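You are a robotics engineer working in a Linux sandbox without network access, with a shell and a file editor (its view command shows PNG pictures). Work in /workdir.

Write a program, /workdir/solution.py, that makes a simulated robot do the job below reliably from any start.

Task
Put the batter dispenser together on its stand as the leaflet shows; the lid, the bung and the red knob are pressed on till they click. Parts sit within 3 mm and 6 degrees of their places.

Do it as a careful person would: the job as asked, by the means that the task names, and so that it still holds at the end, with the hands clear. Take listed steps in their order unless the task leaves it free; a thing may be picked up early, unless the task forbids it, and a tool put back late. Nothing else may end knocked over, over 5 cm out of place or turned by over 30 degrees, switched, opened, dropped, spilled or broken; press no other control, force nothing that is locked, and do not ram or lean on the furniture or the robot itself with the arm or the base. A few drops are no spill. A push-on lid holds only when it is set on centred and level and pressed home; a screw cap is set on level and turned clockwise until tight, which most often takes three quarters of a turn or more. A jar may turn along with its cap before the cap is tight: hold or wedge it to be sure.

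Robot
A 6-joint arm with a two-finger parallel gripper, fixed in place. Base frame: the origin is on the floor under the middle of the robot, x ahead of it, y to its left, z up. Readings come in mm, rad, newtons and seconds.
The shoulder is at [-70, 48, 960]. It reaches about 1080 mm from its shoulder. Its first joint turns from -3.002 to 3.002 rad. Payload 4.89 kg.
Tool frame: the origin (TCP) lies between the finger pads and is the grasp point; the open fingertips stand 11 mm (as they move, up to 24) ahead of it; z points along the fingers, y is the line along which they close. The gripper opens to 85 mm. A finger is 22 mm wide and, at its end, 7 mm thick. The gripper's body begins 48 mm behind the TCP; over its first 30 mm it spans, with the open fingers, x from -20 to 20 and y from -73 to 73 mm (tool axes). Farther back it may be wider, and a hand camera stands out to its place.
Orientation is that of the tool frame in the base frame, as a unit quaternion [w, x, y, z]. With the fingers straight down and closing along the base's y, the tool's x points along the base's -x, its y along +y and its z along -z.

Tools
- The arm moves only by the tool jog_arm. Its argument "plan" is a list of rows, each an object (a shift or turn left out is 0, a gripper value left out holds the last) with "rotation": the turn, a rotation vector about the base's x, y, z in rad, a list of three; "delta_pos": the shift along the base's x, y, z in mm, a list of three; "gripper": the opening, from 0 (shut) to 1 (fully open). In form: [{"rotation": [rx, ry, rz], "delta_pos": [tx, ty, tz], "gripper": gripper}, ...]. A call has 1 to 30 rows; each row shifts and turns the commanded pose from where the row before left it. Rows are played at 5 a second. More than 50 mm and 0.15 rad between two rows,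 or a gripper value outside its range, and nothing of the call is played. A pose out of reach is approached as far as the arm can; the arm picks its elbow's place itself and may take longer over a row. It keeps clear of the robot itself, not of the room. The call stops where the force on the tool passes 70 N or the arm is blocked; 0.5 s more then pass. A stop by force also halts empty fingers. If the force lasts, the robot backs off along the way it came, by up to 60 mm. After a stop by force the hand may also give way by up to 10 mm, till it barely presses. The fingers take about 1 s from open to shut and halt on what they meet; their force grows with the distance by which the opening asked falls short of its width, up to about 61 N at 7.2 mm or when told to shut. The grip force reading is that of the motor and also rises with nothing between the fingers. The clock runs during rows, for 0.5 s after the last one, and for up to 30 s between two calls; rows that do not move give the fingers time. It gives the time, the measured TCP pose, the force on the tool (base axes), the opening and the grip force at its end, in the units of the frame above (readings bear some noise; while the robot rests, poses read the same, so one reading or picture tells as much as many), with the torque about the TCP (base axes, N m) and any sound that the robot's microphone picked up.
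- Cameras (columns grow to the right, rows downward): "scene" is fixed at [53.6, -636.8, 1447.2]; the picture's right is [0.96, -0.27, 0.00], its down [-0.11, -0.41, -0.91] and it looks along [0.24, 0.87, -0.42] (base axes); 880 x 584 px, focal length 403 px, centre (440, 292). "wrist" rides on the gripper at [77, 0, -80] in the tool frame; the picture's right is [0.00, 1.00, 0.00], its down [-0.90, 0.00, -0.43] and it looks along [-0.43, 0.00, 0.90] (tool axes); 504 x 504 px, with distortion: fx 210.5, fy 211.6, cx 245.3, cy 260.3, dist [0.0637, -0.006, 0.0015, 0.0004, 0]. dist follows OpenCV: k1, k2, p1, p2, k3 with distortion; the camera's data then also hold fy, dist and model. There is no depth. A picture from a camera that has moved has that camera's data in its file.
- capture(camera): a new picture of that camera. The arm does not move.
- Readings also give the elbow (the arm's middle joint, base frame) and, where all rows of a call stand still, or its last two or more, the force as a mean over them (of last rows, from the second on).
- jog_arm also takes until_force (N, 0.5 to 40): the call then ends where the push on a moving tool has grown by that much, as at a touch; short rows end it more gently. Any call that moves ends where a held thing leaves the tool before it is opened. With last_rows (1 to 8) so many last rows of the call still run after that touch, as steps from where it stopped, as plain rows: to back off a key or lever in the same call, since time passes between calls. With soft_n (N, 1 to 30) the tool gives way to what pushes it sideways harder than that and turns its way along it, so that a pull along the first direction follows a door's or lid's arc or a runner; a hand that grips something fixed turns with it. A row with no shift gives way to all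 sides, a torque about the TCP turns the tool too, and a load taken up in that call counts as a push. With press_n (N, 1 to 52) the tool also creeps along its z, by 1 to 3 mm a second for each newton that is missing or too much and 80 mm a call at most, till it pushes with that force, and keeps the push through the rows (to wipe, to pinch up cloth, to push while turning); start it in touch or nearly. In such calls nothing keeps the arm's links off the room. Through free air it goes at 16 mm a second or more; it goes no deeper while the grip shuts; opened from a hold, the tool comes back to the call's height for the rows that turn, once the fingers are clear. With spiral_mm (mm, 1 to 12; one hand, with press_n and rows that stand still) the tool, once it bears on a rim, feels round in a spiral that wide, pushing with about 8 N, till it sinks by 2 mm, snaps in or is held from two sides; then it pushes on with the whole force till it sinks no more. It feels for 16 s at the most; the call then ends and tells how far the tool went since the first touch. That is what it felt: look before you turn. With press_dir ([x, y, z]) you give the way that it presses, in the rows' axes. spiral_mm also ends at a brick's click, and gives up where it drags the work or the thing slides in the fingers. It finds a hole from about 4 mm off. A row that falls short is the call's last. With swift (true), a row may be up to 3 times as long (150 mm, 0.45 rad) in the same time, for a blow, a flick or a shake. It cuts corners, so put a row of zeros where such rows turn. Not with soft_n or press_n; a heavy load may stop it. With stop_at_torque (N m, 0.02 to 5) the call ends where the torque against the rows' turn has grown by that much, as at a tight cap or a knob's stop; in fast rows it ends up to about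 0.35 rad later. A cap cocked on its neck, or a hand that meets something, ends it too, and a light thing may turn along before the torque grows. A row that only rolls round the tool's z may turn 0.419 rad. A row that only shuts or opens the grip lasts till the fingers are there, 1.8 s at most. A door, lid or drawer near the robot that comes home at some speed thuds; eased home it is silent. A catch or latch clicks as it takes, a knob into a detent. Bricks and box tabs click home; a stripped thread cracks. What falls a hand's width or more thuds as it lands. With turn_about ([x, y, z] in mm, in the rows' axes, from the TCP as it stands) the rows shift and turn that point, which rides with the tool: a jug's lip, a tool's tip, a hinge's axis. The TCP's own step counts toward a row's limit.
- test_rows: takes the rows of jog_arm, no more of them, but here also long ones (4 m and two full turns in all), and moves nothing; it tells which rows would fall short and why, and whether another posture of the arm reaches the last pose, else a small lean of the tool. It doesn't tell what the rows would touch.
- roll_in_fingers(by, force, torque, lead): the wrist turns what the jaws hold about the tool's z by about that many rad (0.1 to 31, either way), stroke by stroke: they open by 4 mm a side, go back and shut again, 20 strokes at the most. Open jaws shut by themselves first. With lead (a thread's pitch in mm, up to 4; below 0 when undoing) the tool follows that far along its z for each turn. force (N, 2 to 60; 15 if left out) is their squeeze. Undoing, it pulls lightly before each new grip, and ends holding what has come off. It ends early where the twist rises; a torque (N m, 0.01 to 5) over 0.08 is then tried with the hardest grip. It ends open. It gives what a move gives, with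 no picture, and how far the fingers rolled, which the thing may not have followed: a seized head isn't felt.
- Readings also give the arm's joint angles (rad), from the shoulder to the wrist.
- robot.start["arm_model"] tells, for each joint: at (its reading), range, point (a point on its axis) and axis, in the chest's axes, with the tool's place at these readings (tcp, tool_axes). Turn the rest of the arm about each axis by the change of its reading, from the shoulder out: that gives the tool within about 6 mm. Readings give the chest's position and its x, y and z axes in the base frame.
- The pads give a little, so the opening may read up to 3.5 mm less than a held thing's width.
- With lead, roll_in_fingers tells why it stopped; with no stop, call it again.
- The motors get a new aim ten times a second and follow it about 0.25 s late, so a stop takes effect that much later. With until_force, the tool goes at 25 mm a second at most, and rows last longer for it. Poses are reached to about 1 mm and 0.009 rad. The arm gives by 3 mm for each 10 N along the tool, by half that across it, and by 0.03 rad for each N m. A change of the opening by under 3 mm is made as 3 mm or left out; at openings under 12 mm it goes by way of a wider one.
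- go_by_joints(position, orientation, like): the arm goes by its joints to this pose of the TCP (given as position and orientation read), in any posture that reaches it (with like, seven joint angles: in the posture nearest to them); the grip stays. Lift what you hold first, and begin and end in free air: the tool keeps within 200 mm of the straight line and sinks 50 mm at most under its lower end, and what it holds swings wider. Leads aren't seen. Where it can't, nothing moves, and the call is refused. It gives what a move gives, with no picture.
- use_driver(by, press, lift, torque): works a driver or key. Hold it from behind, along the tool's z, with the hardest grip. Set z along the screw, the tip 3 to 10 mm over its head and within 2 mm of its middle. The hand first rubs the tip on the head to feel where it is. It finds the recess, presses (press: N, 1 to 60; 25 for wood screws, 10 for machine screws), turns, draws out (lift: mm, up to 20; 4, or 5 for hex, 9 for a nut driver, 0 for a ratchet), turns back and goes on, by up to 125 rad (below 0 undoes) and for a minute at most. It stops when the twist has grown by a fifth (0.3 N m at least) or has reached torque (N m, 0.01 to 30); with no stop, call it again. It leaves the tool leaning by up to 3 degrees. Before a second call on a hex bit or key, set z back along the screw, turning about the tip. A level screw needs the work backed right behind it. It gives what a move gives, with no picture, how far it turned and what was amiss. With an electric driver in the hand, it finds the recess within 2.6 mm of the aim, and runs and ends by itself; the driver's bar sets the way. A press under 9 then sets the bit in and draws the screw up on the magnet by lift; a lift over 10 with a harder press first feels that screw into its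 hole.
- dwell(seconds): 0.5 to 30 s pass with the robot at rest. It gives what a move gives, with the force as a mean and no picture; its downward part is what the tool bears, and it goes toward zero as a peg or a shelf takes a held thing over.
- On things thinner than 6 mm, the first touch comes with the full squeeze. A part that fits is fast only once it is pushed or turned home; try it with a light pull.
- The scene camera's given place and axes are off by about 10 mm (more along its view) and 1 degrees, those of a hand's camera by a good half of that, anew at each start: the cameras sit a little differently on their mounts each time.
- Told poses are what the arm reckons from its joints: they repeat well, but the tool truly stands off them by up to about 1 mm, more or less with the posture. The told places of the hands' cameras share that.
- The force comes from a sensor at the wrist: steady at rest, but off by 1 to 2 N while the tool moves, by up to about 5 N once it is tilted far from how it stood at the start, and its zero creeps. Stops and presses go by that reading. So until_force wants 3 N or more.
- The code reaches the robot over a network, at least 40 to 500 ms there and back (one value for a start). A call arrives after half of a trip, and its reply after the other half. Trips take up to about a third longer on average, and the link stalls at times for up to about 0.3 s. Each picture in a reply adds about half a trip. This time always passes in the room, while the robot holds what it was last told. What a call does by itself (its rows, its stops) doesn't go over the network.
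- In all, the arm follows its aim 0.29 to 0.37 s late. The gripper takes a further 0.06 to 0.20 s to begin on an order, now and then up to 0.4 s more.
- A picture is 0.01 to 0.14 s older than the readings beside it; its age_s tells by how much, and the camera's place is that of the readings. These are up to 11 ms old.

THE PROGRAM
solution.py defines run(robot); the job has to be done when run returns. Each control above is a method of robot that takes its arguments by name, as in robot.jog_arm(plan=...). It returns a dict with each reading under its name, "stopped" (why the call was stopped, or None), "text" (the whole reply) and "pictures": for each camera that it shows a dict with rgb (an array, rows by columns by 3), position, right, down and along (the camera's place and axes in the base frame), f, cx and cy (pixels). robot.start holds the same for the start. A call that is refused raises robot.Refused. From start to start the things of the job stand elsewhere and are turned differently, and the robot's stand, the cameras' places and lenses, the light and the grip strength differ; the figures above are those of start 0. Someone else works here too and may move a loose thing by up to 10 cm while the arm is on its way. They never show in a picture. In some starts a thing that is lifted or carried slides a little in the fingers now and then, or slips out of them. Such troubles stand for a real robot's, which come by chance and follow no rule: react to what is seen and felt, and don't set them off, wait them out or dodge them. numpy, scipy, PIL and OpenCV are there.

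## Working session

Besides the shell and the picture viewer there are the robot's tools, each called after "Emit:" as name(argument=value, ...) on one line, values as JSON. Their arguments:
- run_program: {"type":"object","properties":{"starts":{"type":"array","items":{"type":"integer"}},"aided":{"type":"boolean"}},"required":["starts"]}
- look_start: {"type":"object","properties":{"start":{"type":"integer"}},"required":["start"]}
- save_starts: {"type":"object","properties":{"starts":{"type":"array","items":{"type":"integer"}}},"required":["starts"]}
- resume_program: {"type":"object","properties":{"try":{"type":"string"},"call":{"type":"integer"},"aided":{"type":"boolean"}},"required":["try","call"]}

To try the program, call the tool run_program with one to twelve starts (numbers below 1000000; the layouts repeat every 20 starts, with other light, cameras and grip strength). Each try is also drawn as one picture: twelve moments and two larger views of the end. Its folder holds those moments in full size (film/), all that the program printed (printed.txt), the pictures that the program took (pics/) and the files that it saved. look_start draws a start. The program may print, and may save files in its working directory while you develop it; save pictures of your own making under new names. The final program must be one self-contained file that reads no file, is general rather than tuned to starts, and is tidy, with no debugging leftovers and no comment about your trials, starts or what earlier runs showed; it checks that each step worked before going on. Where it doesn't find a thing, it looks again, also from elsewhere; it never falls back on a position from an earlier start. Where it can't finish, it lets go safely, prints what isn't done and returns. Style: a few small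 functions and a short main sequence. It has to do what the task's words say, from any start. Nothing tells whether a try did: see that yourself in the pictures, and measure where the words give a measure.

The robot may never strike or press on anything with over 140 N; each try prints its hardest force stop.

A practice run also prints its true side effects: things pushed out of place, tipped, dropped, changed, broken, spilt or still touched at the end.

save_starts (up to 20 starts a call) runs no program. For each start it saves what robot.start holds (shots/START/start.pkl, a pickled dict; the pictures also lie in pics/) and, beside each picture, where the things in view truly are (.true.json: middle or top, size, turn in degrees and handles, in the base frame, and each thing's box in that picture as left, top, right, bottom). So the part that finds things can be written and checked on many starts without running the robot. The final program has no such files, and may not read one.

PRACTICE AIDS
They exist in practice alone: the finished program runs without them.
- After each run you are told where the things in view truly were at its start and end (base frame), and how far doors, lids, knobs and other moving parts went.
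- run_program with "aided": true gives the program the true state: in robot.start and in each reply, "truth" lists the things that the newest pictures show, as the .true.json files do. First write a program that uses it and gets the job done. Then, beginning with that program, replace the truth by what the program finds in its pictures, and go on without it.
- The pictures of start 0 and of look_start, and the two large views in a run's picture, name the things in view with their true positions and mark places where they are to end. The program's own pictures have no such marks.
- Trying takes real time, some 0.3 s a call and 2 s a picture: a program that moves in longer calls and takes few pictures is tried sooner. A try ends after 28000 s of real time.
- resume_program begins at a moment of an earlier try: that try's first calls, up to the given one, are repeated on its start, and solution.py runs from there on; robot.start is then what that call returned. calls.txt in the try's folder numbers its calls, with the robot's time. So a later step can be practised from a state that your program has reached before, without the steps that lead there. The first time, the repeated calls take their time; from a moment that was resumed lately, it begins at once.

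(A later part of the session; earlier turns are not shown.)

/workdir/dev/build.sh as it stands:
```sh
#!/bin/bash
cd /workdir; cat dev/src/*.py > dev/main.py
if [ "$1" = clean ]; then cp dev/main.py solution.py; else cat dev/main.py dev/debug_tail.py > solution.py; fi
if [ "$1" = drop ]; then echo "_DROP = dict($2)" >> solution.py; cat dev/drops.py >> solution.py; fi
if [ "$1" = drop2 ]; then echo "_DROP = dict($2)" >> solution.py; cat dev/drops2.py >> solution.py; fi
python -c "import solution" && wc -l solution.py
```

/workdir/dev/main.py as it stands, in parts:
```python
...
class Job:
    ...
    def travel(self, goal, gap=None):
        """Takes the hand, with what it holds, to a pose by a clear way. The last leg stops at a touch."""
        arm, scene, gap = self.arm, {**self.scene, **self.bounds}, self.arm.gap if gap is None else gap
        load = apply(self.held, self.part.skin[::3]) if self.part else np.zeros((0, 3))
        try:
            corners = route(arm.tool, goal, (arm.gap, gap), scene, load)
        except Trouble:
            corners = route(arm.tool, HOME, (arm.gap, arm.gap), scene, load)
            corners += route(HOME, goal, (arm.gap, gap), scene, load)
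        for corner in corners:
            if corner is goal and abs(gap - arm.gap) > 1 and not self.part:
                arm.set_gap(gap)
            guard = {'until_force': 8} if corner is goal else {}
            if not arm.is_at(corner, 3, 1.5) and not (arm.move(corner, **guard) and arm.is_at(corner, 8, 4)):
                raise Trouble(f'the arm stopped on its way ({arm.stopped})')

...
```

```bash
cd /workdir && dev/build.sh clean; for d in runs/038_*; do echo $d; grep -v -E "^$|enough" $d/dbg.txt | sed 's/the arm stopped on its way//; s/the held thing left the tool[^)>]*/LEFT/g' | cut -c1-300; done
```

```text
1403 solution.py
runs/038_start278
hopper#21: loc(t0/0 e2.2 m56) P(0 L0 w3+14) h53(slid 1.2 e2.0) <drop [-23, -226, 344]> 
  !#42  (INDUCED) review loc(t0/0 e2.4 m57 @[6,-240,77]) P(0 L0 w3+14) h55(slid 1.1 e1.7) <drop [-27, -231, 314]> 
  !#75  (INDUCED) review loc(t0/0 e2.1 m55 @[5,-240,77]) P(0 L0 w3+14) h60(slid 0.9 e2.1) h59 low(-1.3) insp(ok t0/0 e1.3 m61 [-0.3 -0.6 -1.1]) 
  !#124 Not in place: rod, spring, lid, bung, bar, knob t=450.9 cpu=331 
runs/038_start279
hopper#21: loc(t0/0 e1.0 m63) P(0 L0 w3+14) h67(slid 1.7 e0.9) <drop [-200, -53, 284]> 
  !#43  (INDUCED) review loc(t18/18 e1.0 m63 @[-212,-8,87]) P(18 L8 w3+14) h60 <drop [-236, -57, 286]> 
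  !#76  (INDUCED) review loc(t17/17 e1.3 m65 @[-214,-13,86]) P(17 L8 w3+14) h67 h61 low(0.2) insp(ok t0/0 e1.1 m67 [ 0.3  0.4 -0.8]) 
  !#125 Not in place: rod, spring, lid, bung, bar, knob t=373.4 cpu=153 
runs/038_start280
hopper#21: loc(t0/0 e2.4 m63) P(0 L0 w3+14) h70(slid 0.3 e2.1) <thud> <drop [-257, -168, 178]> 
  !#39  (INDUCED) review spot(hopper m30) spot(hopper m32) spot(hopper m29) spot(hopper m27) spot(hopper m29) spot(hopper m29) 
  !#244 Stopped: Hopeless('the hopper was not found') 
  !#244 Not in place: hopper, rod, spring, lid, bung, bar, knob t=1060.5 cpu=1003 
runs/038_start281
hopper#21: loc(t0/0 e0.7 m69) P(0 L0 w3+14) h71 <drop [-294, -11, 283]> 
  !#41  (INDUCED) review loc(t0/0 e0.6 m71 @[-261,3,78]) P(0 L0 w3+14) h71 <drop [-295, -9, 284]> 
  !#74  (INDUCED) review loc(t0/0 e0.6 m69 @[-261,3,78]) P(0 L0 w3+14) h72(slid 3.9 e1.6) h70(slid 4.1 e1.5) low(-0.8) insp(ok t0/0 e0.5 m72 [ 0.3 -0.2 -1. ]) 
  !#122 Not in place: rod, spring, lid, bung, bar, knob t=359.3 cpu=136 
runs/038_start282
hopper#21: loc(t1/0 e1.4 m54) P(1 L1 w3+14) h47(slid 8.7 e1.2) <drop [-246, 17, 317]> 
  !#42  (INDUCED) review loc(t1/0 e1.5 m52 @[-255,-30,78]) P(1 L1 w3+14) h48(slid 0.9 e1.7) <drop [-263, -73, 284]> 
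  !#75  (INDUCED) review loc(t1/0 e1.5 m54 @[-256,-30,78]) P(1 L1 w3+14) h54 <#108 stopped in row 4: LEFT> 
  !#108  (stopped in row 4: LEFT) review loc(t1/0 e1.4 m54 @[-255,-29,78]) P(1 L8 w3+14) h35 h34(slid 0.0 e1.9) low(-1.3) insp(ok t0/0 e0.9 m55 [ 0.1  0.3 -0.8]) 
  !#157 Not in place: rod, spring, lid, bung, bar, knob t=599.3 cpu=456 
runs/038_start283
hopper#21: loc(t0/0 e0.6 m68) P(0 L0 w3+14) h73 <drop [179, 55, 315]> 
  !#40  (INDUCED) review loc(t0/0 e0.6 m68 @[230,40,78]) P(0 L0 w3+14) h75 <thud> <drop [179, 49, 345]> 
  !#73  (INDUCED) review loc(t10/10 e0.8 m67 @[203,37,86]) P(10 L8 w3+14) h74 h67 low(-1.0) insp(ok t0/0 e0.3 m72 [ 0.1  0.1 -0.5]) 
  !#121 Not in place: rod, spring, lid, bung, bar, knob t=359.1 cpu=149 
runs/038_start284
hopper#21: loc(t0/0 e1.6 m67) P(0 L0 w3+14) h70(slid 1.2 e1.6) <drop [-235, 10, 344]> 
  !#41  (INDUCED) review loc(t0/0 e2.1 m67 @[-205,35,78]) P(0 L0 w3+14) h64 <drop [-223, 69, 284]> 
  !#74  (INDUCED) review loc(t13/13 e1.8 m67 @[-196,35,86]) P(13 L8 w3+14) h71 h47(slid 3.0 e2.5) low(-2.5) insp(ok t0/0 e2.0 m69 [-0.8  0.4 -1.1]) 
  !#122 Not in place: rod, spring, lid, bung, bar, knob t=371.6 cpu=127 
runs/038_start285
hopper#21: loc(t0/0 e1.2 m63) P(0 L0 w3+14) h46(slid 1.0 e3.0) <drop [-190, 7, 284]> 
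  !#41  (INDUCED) review loc(t0/1 e1.5 m61 @[-215,-38,78]) P(0 L0 w3+14) <drop [-265, -42, 195]> 
  !#71 the hopper slipped out review loc(t1/0 e1.2 m61 @[-216,-38,78]) P(1 L0 w3+14) h66 h63(slid 3.8 e0.6) low(NO 9.2) h63(slid 4.0 e0.9) low(NO 9.4) h63(slid 3.7 e0.6) low(-0.4) insp(ok t0/0 e1.4 m67 [-0.7  0.3 -1. ]) 
  !#129 Not in place: rod, spring, lid, bung, bar, knob t=380.1 cpu=134 
```

```bash
cd /workdir && dev/build.sh clean && cp -r dev/src dev/src_039 && cmp solution.py dev/main.py && echo clean; grep -n -i -E "truth|open\(|imwrite|np\.save|pickle|start [0-9]|debug|TODO|_DROP|development" solution.py; awk 'length>120{print FILENAME": "FNR}' solution.py; python -m pyflakes solution.py 2>/dev/null; diff dev/solution_035.py solution.py
```

```text
1403 solution.py
clean
457c457
< TIGHT, IN_HAND = (1, 1, 0.3, 0.5, 0.5, 0.5), (0.6, 0.3, 1.2, 0.5, 1, 1)
---
> TIGHT, IN_HAND, SEATED = (1, 1, 0.3, 0.5, 0.5, 0.5), (0.6, 0.3, 1.2, 0.5, 1, 1), (2, 2, 2, 1.5, 1.5, 4)
529a530,546
> def refit_best(shape, guesses, views, scene, step):
>     """The best fit from the highest scoring of some scanned poses."""
>     likeliest = sorted(guesses, key=lambda guess: -guess[0])[:4]
>     return best_of(refit(shape, T, views, scene, (2 * step ** 0.8, 4, 2.5, 1.5, 1.2)) for _, T in likeliest)
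> 
> 
> def search_askew(shape, T, views, scene, step):
>     """A large part may rest askew on something: tries it tipped each way from a pose, and at other heights."""
>     offsets = step * np.array(list(product(range(-4, 5), repeat=3)))
>     starts = [nudged(T, pose(shape.centre(T)), np.r_[0, 0, 0, heading(side) * degrees])
>               for side in COARSE for degrees in (12, 24, 36, 48)]
>     T, merit = refit_best(shape, [scan(shape, start, views, offsets, step) for start in starts], views, scene, step)
>     skin = apply(T, shape.skin)
>     sunk = skin[:, 2].min() < BENCH - 6 or distance(skin, {STAND: scene[STAND]}, 1).min() < -5
>     return T, 0.0 if sunk else merit
> 
> 
548,550c565,569
<         for _, T in sorted(guesses, key=lambda guess: -guess[0])[:4]:
<             found.append(refit(shape, T, best, scene, (2 * step ** 0.8, 4, 2.5, 1.5, 1.2)))
<         if max(merit for _, merit in found) > SURE:
---
>         T, merit = refit_best(shape, guesses, best, scene, step)
>         if shape in (HOPPER, LID) and best_of(found)[1] - 0.05 < merit < SURE:
>             found.append(search_askew(shape, T, best, scene, step))
>         found.append((T, merit))
>         if best_of(found)[1] > SURE:
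953a973
> TWISTS = (0, 4, -4, 8, -8, 12, -12)   # only the small filler shows the lid's turn, so its fits start from several
1137c1157,1158
<     def pick(self, shape, grasp):
---
>     def grip(self, shape, grasp):
>         """Shuts the fingers on a part, if it is still there. Gives the force reading of the empty hand."""
1152a1174,1178
>         return empty
> 
>     def pick(self, shape, grasp):
>         """Grips a part and lifts it."""
>         arm, empty = self.arm, self.grip(shape, grasp)
1188c1214
<                 (start, np.r_[0, 0, 0, Z], (0, 4, -4, 8, -8, 12, -12))]
---
>                 (start, np.r_[0, 0, 0, Z], TWISTS)]
1260c1286,1287
<         T, met = fit_edges(shape, seat, views, self.scene, (2, 2, 2, 1.5, 1.5, 4), (4, 2.5, 1.5, 1.2))
---
>         T, met = best_of(fit_edges(shape, seat @ turn(Z * twist), views, self.scene, SEATED, (4, 2.5, 1.5, 1.2))
>                          for twist in (TWISTS if shape is LID else (0,)))
1263a1291,1304
>     def square_lid(self):
>         """Turns the seated lid, and the hopper with it, if the filler is not where the leaflet shows it."""
>         for _ in range(2):
>             arm, T, scene = self.arm, self.scene[LID], {**self.scene, **self.bounds}
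>             error = turn_between(T, self.seat(LID))[2]
>             twist = nudged(np.eye(4), pose(T[:3, 3]), np.r_[0, 0, 0, Z * error])
>             if abs(error) < 2.5 or not (move := best_move(LID, grasps(LID, T), [twist @ T], *ENTRIES[LID], scene)):
>                 return
>             self.grip(LID, move[0])
>             arm.move(twist @ arm.tool)
>             arm.set_gap(arm.gap + PLAY)
>             arm.move(pose(Z * ENTRIES[LID][0]) @ arm.tool, 15)
>             self.inspect(LID)
> 
1299a1341,1342
>                     if shape is LID:
>                         self.square_lid()
```

Emit:
run_program(starts=[295,296,297,298,299,300,301,302,303,304,305,306], aided=false)

```text
start 295: the program ran to its end; ended at 858 s after 316 calls; force stops 0; side effects: none; picture: runs/039_start295/film.png
truly, at the start (base frame, mm): dispenser stand middle [506.0, 629.0, 815.0], turned -50.0 degrees; batter hopper middle [328.0, 797.0, 814.0], turned -33.0 degrees; valve rod middle [306.0, 663.0, 834.0], turned -33.0 degrees; valve spring middle [596.0, 318.0, 764.0], turned -32.0 degrees; lifting bar middle [196.0, 696.0, 750.0], turned 57.0 degrees; hopper lid middle [665.0, 493.0, 759.0], turned 126.0 degrees; filler bung middle [744.0, 391.0, 755.0], turned -177.0 degrees; red rod knob middle [479.0, 311.0, 749.0], turned 116.0 degrees; grey prep board middle [644.0, 429.0, 749.0], turned -44.0 degrees
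truly, at the end (base frame, mm): dispenser stand middle [506.0, 629.0, 815.0], turned -50.0 degrees; batter hopper middle [496.0, 622.0, 866.0], turned 41.0 degrees; lifting bar middle [497.0, 622.0, 964.0], turned 130.0 degrees; hopper lid middle [496.0, 622.0, 941.0], turned -50.0 degrees; filler bung middle [518.0, 596.0, 943.0], turned -3.0 degrees; red rod knob middle [497.0, 622.0, 985.0], turned -165.0 degrees; leaflet middle [707.0, 818.0, 868.0], turned -55.0 degrees; grey prep board middle [306.0, 754.0, 789.0], turned -33.0 degrees; grey prep board middle [644.0, 429.0, 749.0], turned -44.0 degrees
The dispenser is put together.

start 296: the program ran to its end; ended at 901 s after 298 calls; force stops 0; side effects: none; picture: runs/039_start296/film.png
truly, at the start (base frame, mm): dispenser stand middle [513.0, 558.0, 815.0], turned -46.0 degrees; batter hopper middle [344.0, 692.0, 814.0], turned -48.0 degrees; valve rod middle [288.0, 567.0, 834.0], turned -48.0 degrees; valve spring middle [505.0, 321.0, 764.0], turned -99.0 degrees; lifting bar middle [234.0, 640.0, 750.0], turned 22.0 degrees; hopper lid middle [665.0, 454.0, 759.0], turned -79.0 degrees; filler bung middle [671.0, 230.0, 748.0], turned -169.0 degrees; red rod knob middle [573.0, 339.0, 756.0], turned -36.0 degrees; grey prep board middle [643.0, 361.0, 749.0], turned -45.0 degrees; grey prep board middle [310.0, 655.0, 789.0], turned -48.0 degrees
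truly, at the end (base frame, mm): dispenser stand middle [513.0, 558.0, 815.0], turned -46.0 degrees; batter hopper middle [504.0, 551.0, 866.0], turned -84.0 degrees; lifting bar middle [504.0, 551.0, 964.0], turned -46.0 degrees; hopper lid middle [504.0, 551.0, 941.0], turned -46.0 degrees; filler bung middle [528.0, 526.0, 943.0], turned -34.0 degrees; red rod knob middle [505.0, 551.0, 985.0], turned 8.0 degrees; leaflet middle [665.0, 776.0, 868.0], turned -42.0 degrees; grey prep board middle [309.0, 654.0, 789.0], turned -48.0 degrees; grey prep board middle [643.0, 361.0, 749.0], turned -45.0 degrees
The dispenser is put together.

start 297: the program ran to its end; ended at 1190 s after 426 calls; force stops 0; side effects: none; picture: runs/039_start297/film.png
truly, at the start (base frame, mm): dispenser stand middle [405.0, 569.0, 815.0], turned -41.0 degrees; batter hopper middle [274.0, 754.0, 814.0], turned -46.0 degrees; valve rod middle [222.0, 628.0, 834.0], turned -46.0 degrees; valve spring middle [394.0, 380.0, 764.0], turned -45.0 degrees; lifting bar middle [101.0, 680.0, 750.0], turned -18.0 degrees; hopper lid middle [535.0, 473.0, 759.0], turned 50.0 degrees; filler bung middle [650.0, 320.0, 747.0], turned 41.0 degrees; red rod knob middle [373.0, 305.0, 749.0], turned 111.0 degrees; grey prep board middle [537.0, 396.0, 749.0], turned -45.0 degrees
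truly, at the end (base frame, mm): dispenser stand middle [405.0, 569.0, 815.0], turned -41.0 degrees; batter hopper middle [398.0, 561.0, 866.0], turned -64.0 degrees; lifting bar middle [398.0, 561.0, 964.0], turned 139.0 degrees; hopper lid middle [398.0, 561.0, 941.0], turned -40.0 degrees; filler bung middle [424.0, 539.0, 943.0], turned 18.0 degrees; red rod knob middle [398.0, 562.0, 985.0], turned 130.0 degrees; grey prep board middle [241.0, 715.0, 789.0], turned -46.0 degrees; grey prep board middle [537.0, 396.0, 749.0], turned -45.0 degrees; leaflet middle [613.0, 822.0, 868.0], turned -30.0 degrees
the lid slipped out
The dispenser is put together.

start 298: the program ran to its end; ended at 928 s after 300 calls; force stops 0; side effects: none; picture: runs/039_start298/film.png
truly, at the start (base frame, mm): dispenser stand middle [576.0, 534.0, 815.0], turned -143.0 degrees; batter hopper middle [425.0, 720.0, 814.0], turned -44.0 degrees; valve rod middle [378.0, 592.0, 834.0], turned -44.0 degrees; valve spring middle [738.0, 272.0, 764.0], turned 23.0 degrees; lifting bar middle [252.0, 680.0, 750.0], turned 160.0 degrees; hopper lid middle [732.0, 426.0, 759.0], turned 114.0 degrees; filler bung middle [631.0, 291.0, 755.0], turned -63.0 degrees; red rod knob middle [829.0, 351.0, 756.0], turned -129.0 degrees
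truly, at the end (base frame, mm): dispenser stand middle [576.0, 534.0, 815.0], turned -143.0 degrees; batter hopper middle [569.0, 544.0, 866.0], turned -117.0 degrees; lifting bar middle [569.0, 544.0, 964.0], turned 38.0 degrees; hopper lid middle [569.0, 544.0, 941.0], turned -143.0 degrees; filler bung middle [542.0, 523.0, 943.0], turned 124.0 degrees; red rod knob middle [569.0, 544.0, 985.0], turned 58.0 degrees; leaflet middle [728.0, 734.0, 868.0], turned -53.0 degrees; grey prep board middle [393.0, 680.0, 789.0], turned -44.0 degrees; grey prep board middle [714.0, 361.0, 749.0], turned -45.0 degrees
The dispenser is put together.

start 299: the program ran to its end; ended at 835 s after 314 calls; force stops 0; side effects: none; picture: runs/039_start299/film.png
truly, at the start (base frame, mm): dispenser stand middle [638.0, 592.0, 815.0], turned -47.0 degrees; batter hopper middle [482.0, 752.0, 814.0], turned -48.0 degrees; valve rod middle [426.0, 628.0, 834.0], turned -48.0 degrees; valve spring middle [792.0, 254.0, 743.0], turned -127.0 degrees; lifting bar middle [339.0, 667.0, 750.0], turned -12.0 degrees; hopper lid middle [831.0, 357.0, 759.0], turned 117.0 degrees; filler bung middle [622.0, 346.0, 755.0], turned -11.0 degrees; red rod knob middle [687.0, 294.0, 756.0], turned -101.0 degrees; grey prep board middle [750.0, 396.0, 749.0], turned -45.0 degrees
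truly, at the end (base frame, mm): dispenser stand middle [638.0, 592.0, 815.0], turned -47.0 degrees; batter hopper middle [631.0, 584.0, 866.0], turned -167.0 degrees; lifting bar middle [631.0, 584.0, 964.0], turned 133.0 degrees; hopper lid middle [631.0, 584.0, 941.0], turned -48.0 degrees; filler bung middle [654.0, 559.0, 943.0], turned 47.0 degrees; red rod knob middle [631.0, 584.0, 985.0], turned 91.0 degrees; leaflet middle [758.0, 803.0, 868.0], turned -52.0 degrees; grey prep board middle [449.0, 715.0, 789.0], turned -48.0 degrees; grey prep board middle [750.0, 396.0, 749.0], turned -45.0 degrees
The dispenser is put together.

start 300: the program ran to its end; ended at 993 s after 367 calls; force stops 0; side effects: none; picture: runs/039_start300/film.png
truly, at the start (base frame, mm): dispenser stand middle [633.0, 533.0, 815.0], turned -40.0 degrees; batter hopper middle [269.0, 617.0, 800.0], turned 134.0 degrees; valve rod middle [414.0, 556.0, 834.0], turned -46.0 degrees; valve spring middle [626.0, 321.0, 764.0], turned 150.0 degrees; lifting bar middle [377.0, 539.0, 750.0], turned -48.0 degrees; hopper lid middle [853.0, 331.0, 759.0], turned -180.0 degrees; filler bung middle [736.0, 489.0, 747.0], turned -132.0 degrees; red rod knob middle [709.0, 404.0, 756.0], turned -162.0 degrees; grey prep board middle [759.0, 343.0, 749.0], turned -51.0 degrees
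truly, at the end (base frame, mm): dispenser stand middle [633.0, 533.0, 815.0], turned -40.0 degrees; batter hopper middle [626.0, 523.0, 866.0], turned -117.0 degrees; lifting bar middle [626.0, 524.0, 964.0], turned 140.0 degrees; hopper lid middle [626.0, 523.0, 941.0], turned -40.0 degrees; filler bung middle [652.0, 501.0, 943.0], turned -163.0 degrees; red rod knob middle [626.0, 524.0, 985.0], turned -127.0 degrees; leaflet middle [822.0, 721.0, 868.0], turned -32.0 degrees; grey prep board middle [434.0, 644.0, 789.0], turned -46.0 degrees; grey prep board middle [759.0, 343.0, 749.0], turned -51.0 degrees
The dispenser is put together.

start 301: the program ran to its end; ended at 970 s after 334 calls; force stops 0; side effects: none; picture: runs/039_start301/film.png
truly, at the start (base frame, mm): dispenser stand middle [465.0, 618.0, 815.0], turned -38.0 degrees; batter hopper middle [262.0, 781.0, 814.0], turned -38.0 degrees; valve rod middle [230.0, 648.0, 834.0], turned -38.0 degrees; valve spring middle [534.0, 484.0, 764.0], turned 42.0 degrees; lifting bar middle [240.0, 579.0, 749.0], turned -118.0 degrees; hopper lid middle [683.0, 432.0, 759.0], turned 1.0 degrees; filler bung middle [457.0, 333.0, 747.0], turned 16.0 degrees; red rod knob middle [593.0, 339.0, 756.0], turned 74.0 degrees; grey prep board middle [236.0, 738.0, 789.0], turned -38.0 degrees
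truly, at the end (base frame, mm): dispenser stand middle [465.0, 618.0, 815.0], turned -38.0 degrees; batter hopper middle [459.0, 609.0, 866.0], turned 114.0 degrees; lifting bar middle [459.0, 610.0, 964.0], turned 142.0 degrees; hopper lid middle [459.0, 609.0, 941.0], turned -38.0 degrees; filler bung middle [486.0, 588.0, 943.0], turned 109.0 degrees; red rod knob middle [459.0, 609.0, 985.0], turned -158.0 degrees; leaflet middle [600.0, 854.0, 868.0], turned -42.0 degrees; grey prep board middle [586.0, 437.0, 749.0], turned -49.0 degrees; grey prep board middle [236.0, 738.0, 789.0], turned -37.0 degrees
The dispenser is put together.

start 302: the program ran to its end; ended at 2138 s after 644 calls; force stops 0; side effects: dispenser rod on the floor; picture: runs/039_start302/film.png
truly, at the start (base frame, mm): dispenser stand middle [447.0, 551.0, 815.0], turned -45.0 degrees; batter hopper middle [245.0, 710.0, 814.0], turned -30.0 degrees; valve rod middle [230.0, 574.0, 834.0], turned -30.0 degrees; valve spring middle [534.0, 185.0, 743.0], turned 152.0 degrees; lifting bar middle [148.0, 592.0, 750.0], turned 27.0 degrees; hopper lid middle [647.0, 380.0, 759.0], turned 116.0 degrees; filler bung middle [497.0, 387.0, 755.0], turned -89.0 degrees; red rod knob middle [522.0, 500.0, 749.0], turned 133.0 degrees; grey prep board middle [573.0, 358.0, 749.0], turned -46.0 degrees; grey prep board middle [224.0, 664.0, 789.0], turned -30.0 degrees
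truly, at the end (base frame, mm): dispenser stand middle [447.0, 551.0, 815.0], turned -45.0 degrees; batter hopper middle [439.0, 542.0, 866.0], turned -122.0 degrees; valve rod middle [285.0, 258.0, 9.0], turned -85.0 degrees; valve spring middle [534.0, 185.0, 743.0], turned 152.0 degrees; lifting bar middle [148.0, 592.0, 750.0], turned 27.0 degrees; hopper lid middle [647.0, 380.0, 759.0], turned 116.0 degrees; filler bung middle [497.0, 387.0, 755.0], turned -89.0 degrees; red rod knob middle [522.0, 500.0, 749.0], turned 133.0 degrees; leaflet middle [686.0, 726.0, 868.0], turned -35.0 degrees; grey prep board middle [573.0, 358.0, 749.0], turned -46.0 degrees
the arm stopped on its way (stopped in row 7: the held thing left the tool; the commanded pose is now the measured one)
Stopped: Hopeless('the rod was not found')
Not in place: rod, spring, lid, bung, bar, knob

start 303: the program ran to its end; ended at 1406 s after 489 calls; force stops 0; side effects: none; picture: runs/039_start303/film.png
truly, at the start (base frame, mm): dispenser stand middle [581.0, 535.0, 815.0], turned 121.0 degrees; batter hopper middle [429.0, 711.0, 814.0], turned -42.0 degrees; valve rod middle [387.0, 581.0, 834.0], turned -42.0 degrees; valve spring middle [619.0, 266.0, 764.0], turned -5.0 degrees; lifting bar middle [379.0, 642.0, 750.0], turned -41.0 degrees; hopper lid middle [781.0, 319.0, 759.0], turned 100.0 degrees; filler bung middle [686.0, 250.0, 755.0], turned -49.0 degrees; red rod knob middle [592.0, 334.0, 756.0], turned -76.0 degrees
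truly, at the end (base frame, mm): dispenser stand middle [581.0, 535.0, 815.0], turned 121.0 degrees; batter hopper middle [591.0, 540.0, 866.0], turned -89.0 degrees; lifting bar middle [591.0, 541.0, 964.0], turned 121.0 degrees; hopper lid middle [591.0, 540.0, 941.0], turned 121.0 degrees; filler bung middle [573.0, 570.0, 943.0], turned -168.0 degrees; red rod knob middle [591.0, 541.0, 985.0], turned -45.0 degrees; leaflet middle [775.0, 733.0, 868.0], turned -47.0 degrees; grey prep board middle [714.0, 347.0, 749.0], turned -49.0 degrees; grey prep board middle [401.0, 668.0, 789.0], turned -42.0 degrees
the arm stopped on its way (stopped in row 6: the held thing left the tool; the commanded pose is now the measured one)
the hopper slipped out
the arm stopped on its way (stopped in row 11: the held thing left the tool; the commanded pose is now the measured one)
the arm stopped on its way (stopped in row 8: the held thing left the tool; the commanded pose is now the measured one)
The dispenser is put together.

start 304: the program ran to its end; ended at 1006 s after 359 calls; force stops 0; side effects: none; picture: runs/039_start304/film.png
truly, at the start (base frame, mm): dispenser stand middle [573.0, 500.0, 815.0], turned -40.0 degrees; batter hopper middle [439.0, 659.0, 814.0], turned -44.0 degrees; valve rod middle [392.0, 530.0, 834.0], turned -44.0 degrees; valve spring middle [682.0, 436.0, 743.0], turned 45.0 degrees; lifting bar middle [516.0, 607.0, 750.0], turned -124.0 degrees; hopper lid middle [713.0, 282.0, 759.0], turned 148.0 degrees; filler bung middle [597.0, 235.0, 755.0], turned 112.0 degrees; red rod knob middle [683.0, 156.0, 756.0], turned 14.0 degrees; grey prep board middle [408.0, 619.0, 789.0], turned -44.0 degrees
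truly, at the end (base frame, mm): dispenser stand middle [573.0, 500.0, 815.0], turned -40.0 degrees; batter hopper middle [566.0, 492.0, 866.0], turned 51.0 degrees; lifting bar middle [566.0, 493.0, 964.0], turned 140.0 degrees; hopper lid middle [566.0, 492.0, 941.0], turned -40.0 degrees; filler bung middle [592.0, 470.0, 943.0], turned -108.0 degrees; red rod knob middle [566.0, 493.0, 985.0], turned -160.0 degrees; leaflet middle [773.0, 619.0, 868.0], turned -44.0 degrees; grey prep board middle [408.0, 620.0, 789.0], turned -44.0 degrees; grey prep board middle [714.0, 290.0, 749.0], turned -45.0 degrees
The dispenser is put together.

start 305: the program ran to its end; ended at 1478 s after 486 calls; force stops 0; side effects: none; picture: runs/039_start305/film.png
truly, at the start (base frame, mm): dispenser stand middle [568.0, 490.0, 815.0], turned -53.0 degrees; batter hopper middle [409.0, 639.0, 814.0], turned -42.0 degrees; valve rod middle [365.0, 509.0, 834.0], turned -42.0 degrees; valve spring middle [707.0, 364.0, 764.0], turned -167.0 degrees; lifting bar middle [294.0, 568.0, 750.0], turned 28.0 degrees; hopper lid middle [831.0, 257.0, 758.0], turned -163.0 degrees; filler bung middle [636.0, 211.0, 755.0], turned -143.0 degrees; red rod knob middle [577.0, 383.0, 750.0], turned 109.0 degrees; grey prep board middle [379.0, 599.0, 789.0], turned -42.0 degrees
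truly, at the end (base frame, mm): dispenser stand middle [568.0, 490.0, 815.0], turned -53.0 degrees; batter hopper middle [558.0, 483.0, 866.0], turned 56.0 degrees; lifting bar middle [557.0, 484.0, 964.0], turned -53.0 degrees; hopper lid middle [558.0, 483.0, 941.0], turned -53.0 degrees; filler bung middle [578.0, 456.0, 944.0], turned -15.0 degrees; red rod knob middle [557.0, 483.0, 985.0], turned -101.0 degrees; leaflet middle [758.0, 655.0, 868.0], turned -40.0 degrees; grey prep board middle [368.0, 612.0, 789.0], turned -39.0 degrees; grey prep board middle [723.0, 299.0, 749.0], turned -38.0 degrees
the arm stopped on its way (stopped in row 4: the held thing left the tool; the commanded pose is now the measured one)
the arm stopped on its way (stopped in row 6: the held thing left the tool; the commanded pose is now the measured one)
the arm stopped on its way (stopped in row 8: the held thing left the tool; the commanded pose is now the measured one)
the arm stopped on its way (stopped in row 7: the held thing left the tool; the commanded pose is now the measured one)
The dispenser is put together.

start 306: the program ran to its end; ended at 943 s after 337 calls; force stops 0; side effects: none; picture: runs/039_start306/film.png
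truly, at the start (base frame, mm): dispenser stand middle [542.0, 515.0, 815.0], turned 140.0 degrees; batter hopper middle [392.0, 668.0, 814.0], turned -48.0 degrees; valve rod middle [335.0, 544.0, 834.0], turned -48.0 degrees; valve spring middle [598.0, 383.0, 764.0], turned 32.0 degrees; lifting bar middle [254.0, 587.0, 750.0], turned 93.0 degrees; hopper lid middle [680.0, 330.0, 759.0], turned 143.0 degrees; filler bung middle [593.0, 175.0, 747.0], turned -20.0 degrees; red rod knob middle [568.0, 258.0, 756.0], turned 67.0 degrees; grey prep board middle [358.0, 631.0, 789.0], turned -48.0 degrees; grey prep board middle [679.0, 325.0, 749.0], turned -45.0 degrees
truly, at the end (base frame, mm): dispenser stand middle [542.0, 515.0, 815.0], turned 140.0 degrees; batter hopper middle [549.0, 525.0, 866.0], turned -125.0 degrees; lifting bar middle [550.0, 525.0, 964.0], turned -41.0 degrees; hopper lid middle [549.0, 525.0, 941.0], turned 139.0 degrees; filler bung middle [524.0, 547.0, 943.0], turned 129.0 degrees; red rod knob middle [550.0, 525.0, 985.0], turned -108.0 degrees; leaflet middle [760.0, 752.0, 868.0], turned -41.0 degrees; grey prep board middle [358.0, 631.0, 789.0], turned -48.0 degrees; grey prep board middle [679.0, 325.0, 749.0], turned -45.0 degrees
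The dispenser is put together.
```

View /workdir/runs/039_start302/film.png

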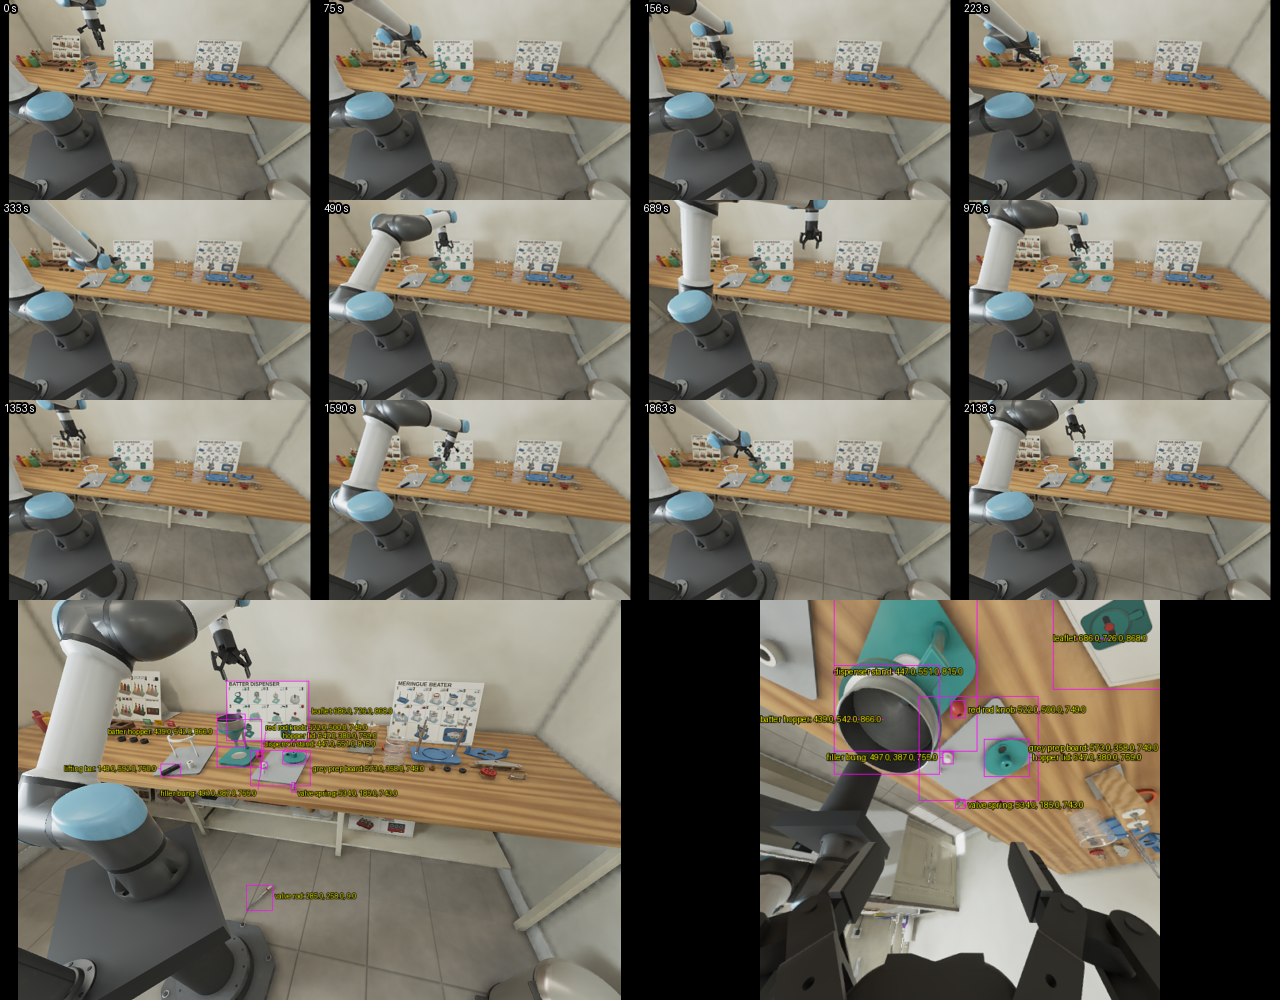

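View /workdir/runs/039_start305/film.png

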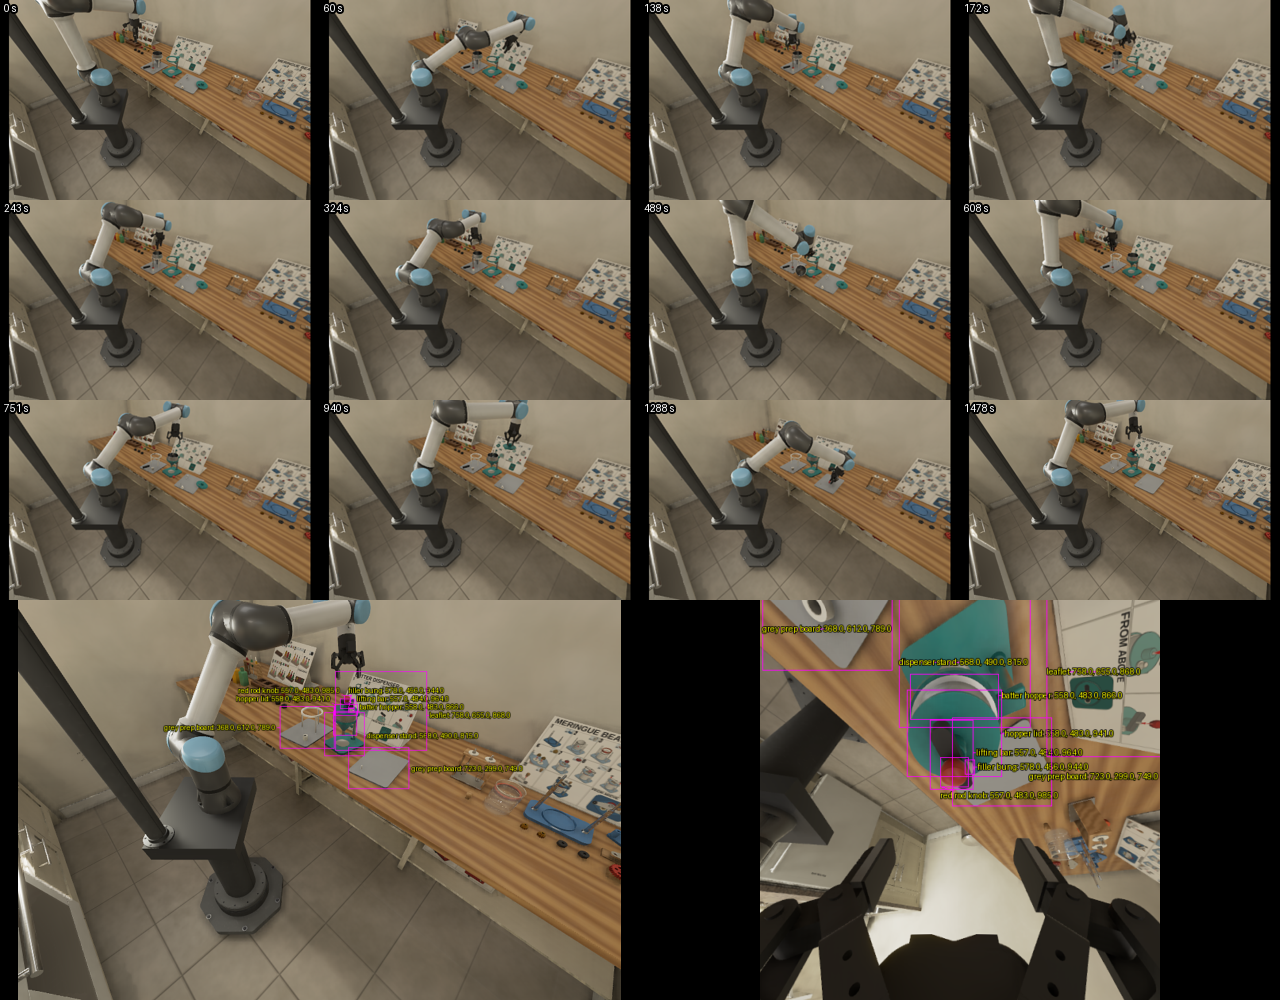

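```bash
cd /workdir && cmp solution.py runs/039_start306/solution.py && cmp solution.py dev/main.py && echo "solution.py is the clean file that was tried"
```

```text
solution.py is the clean file that was tried
```

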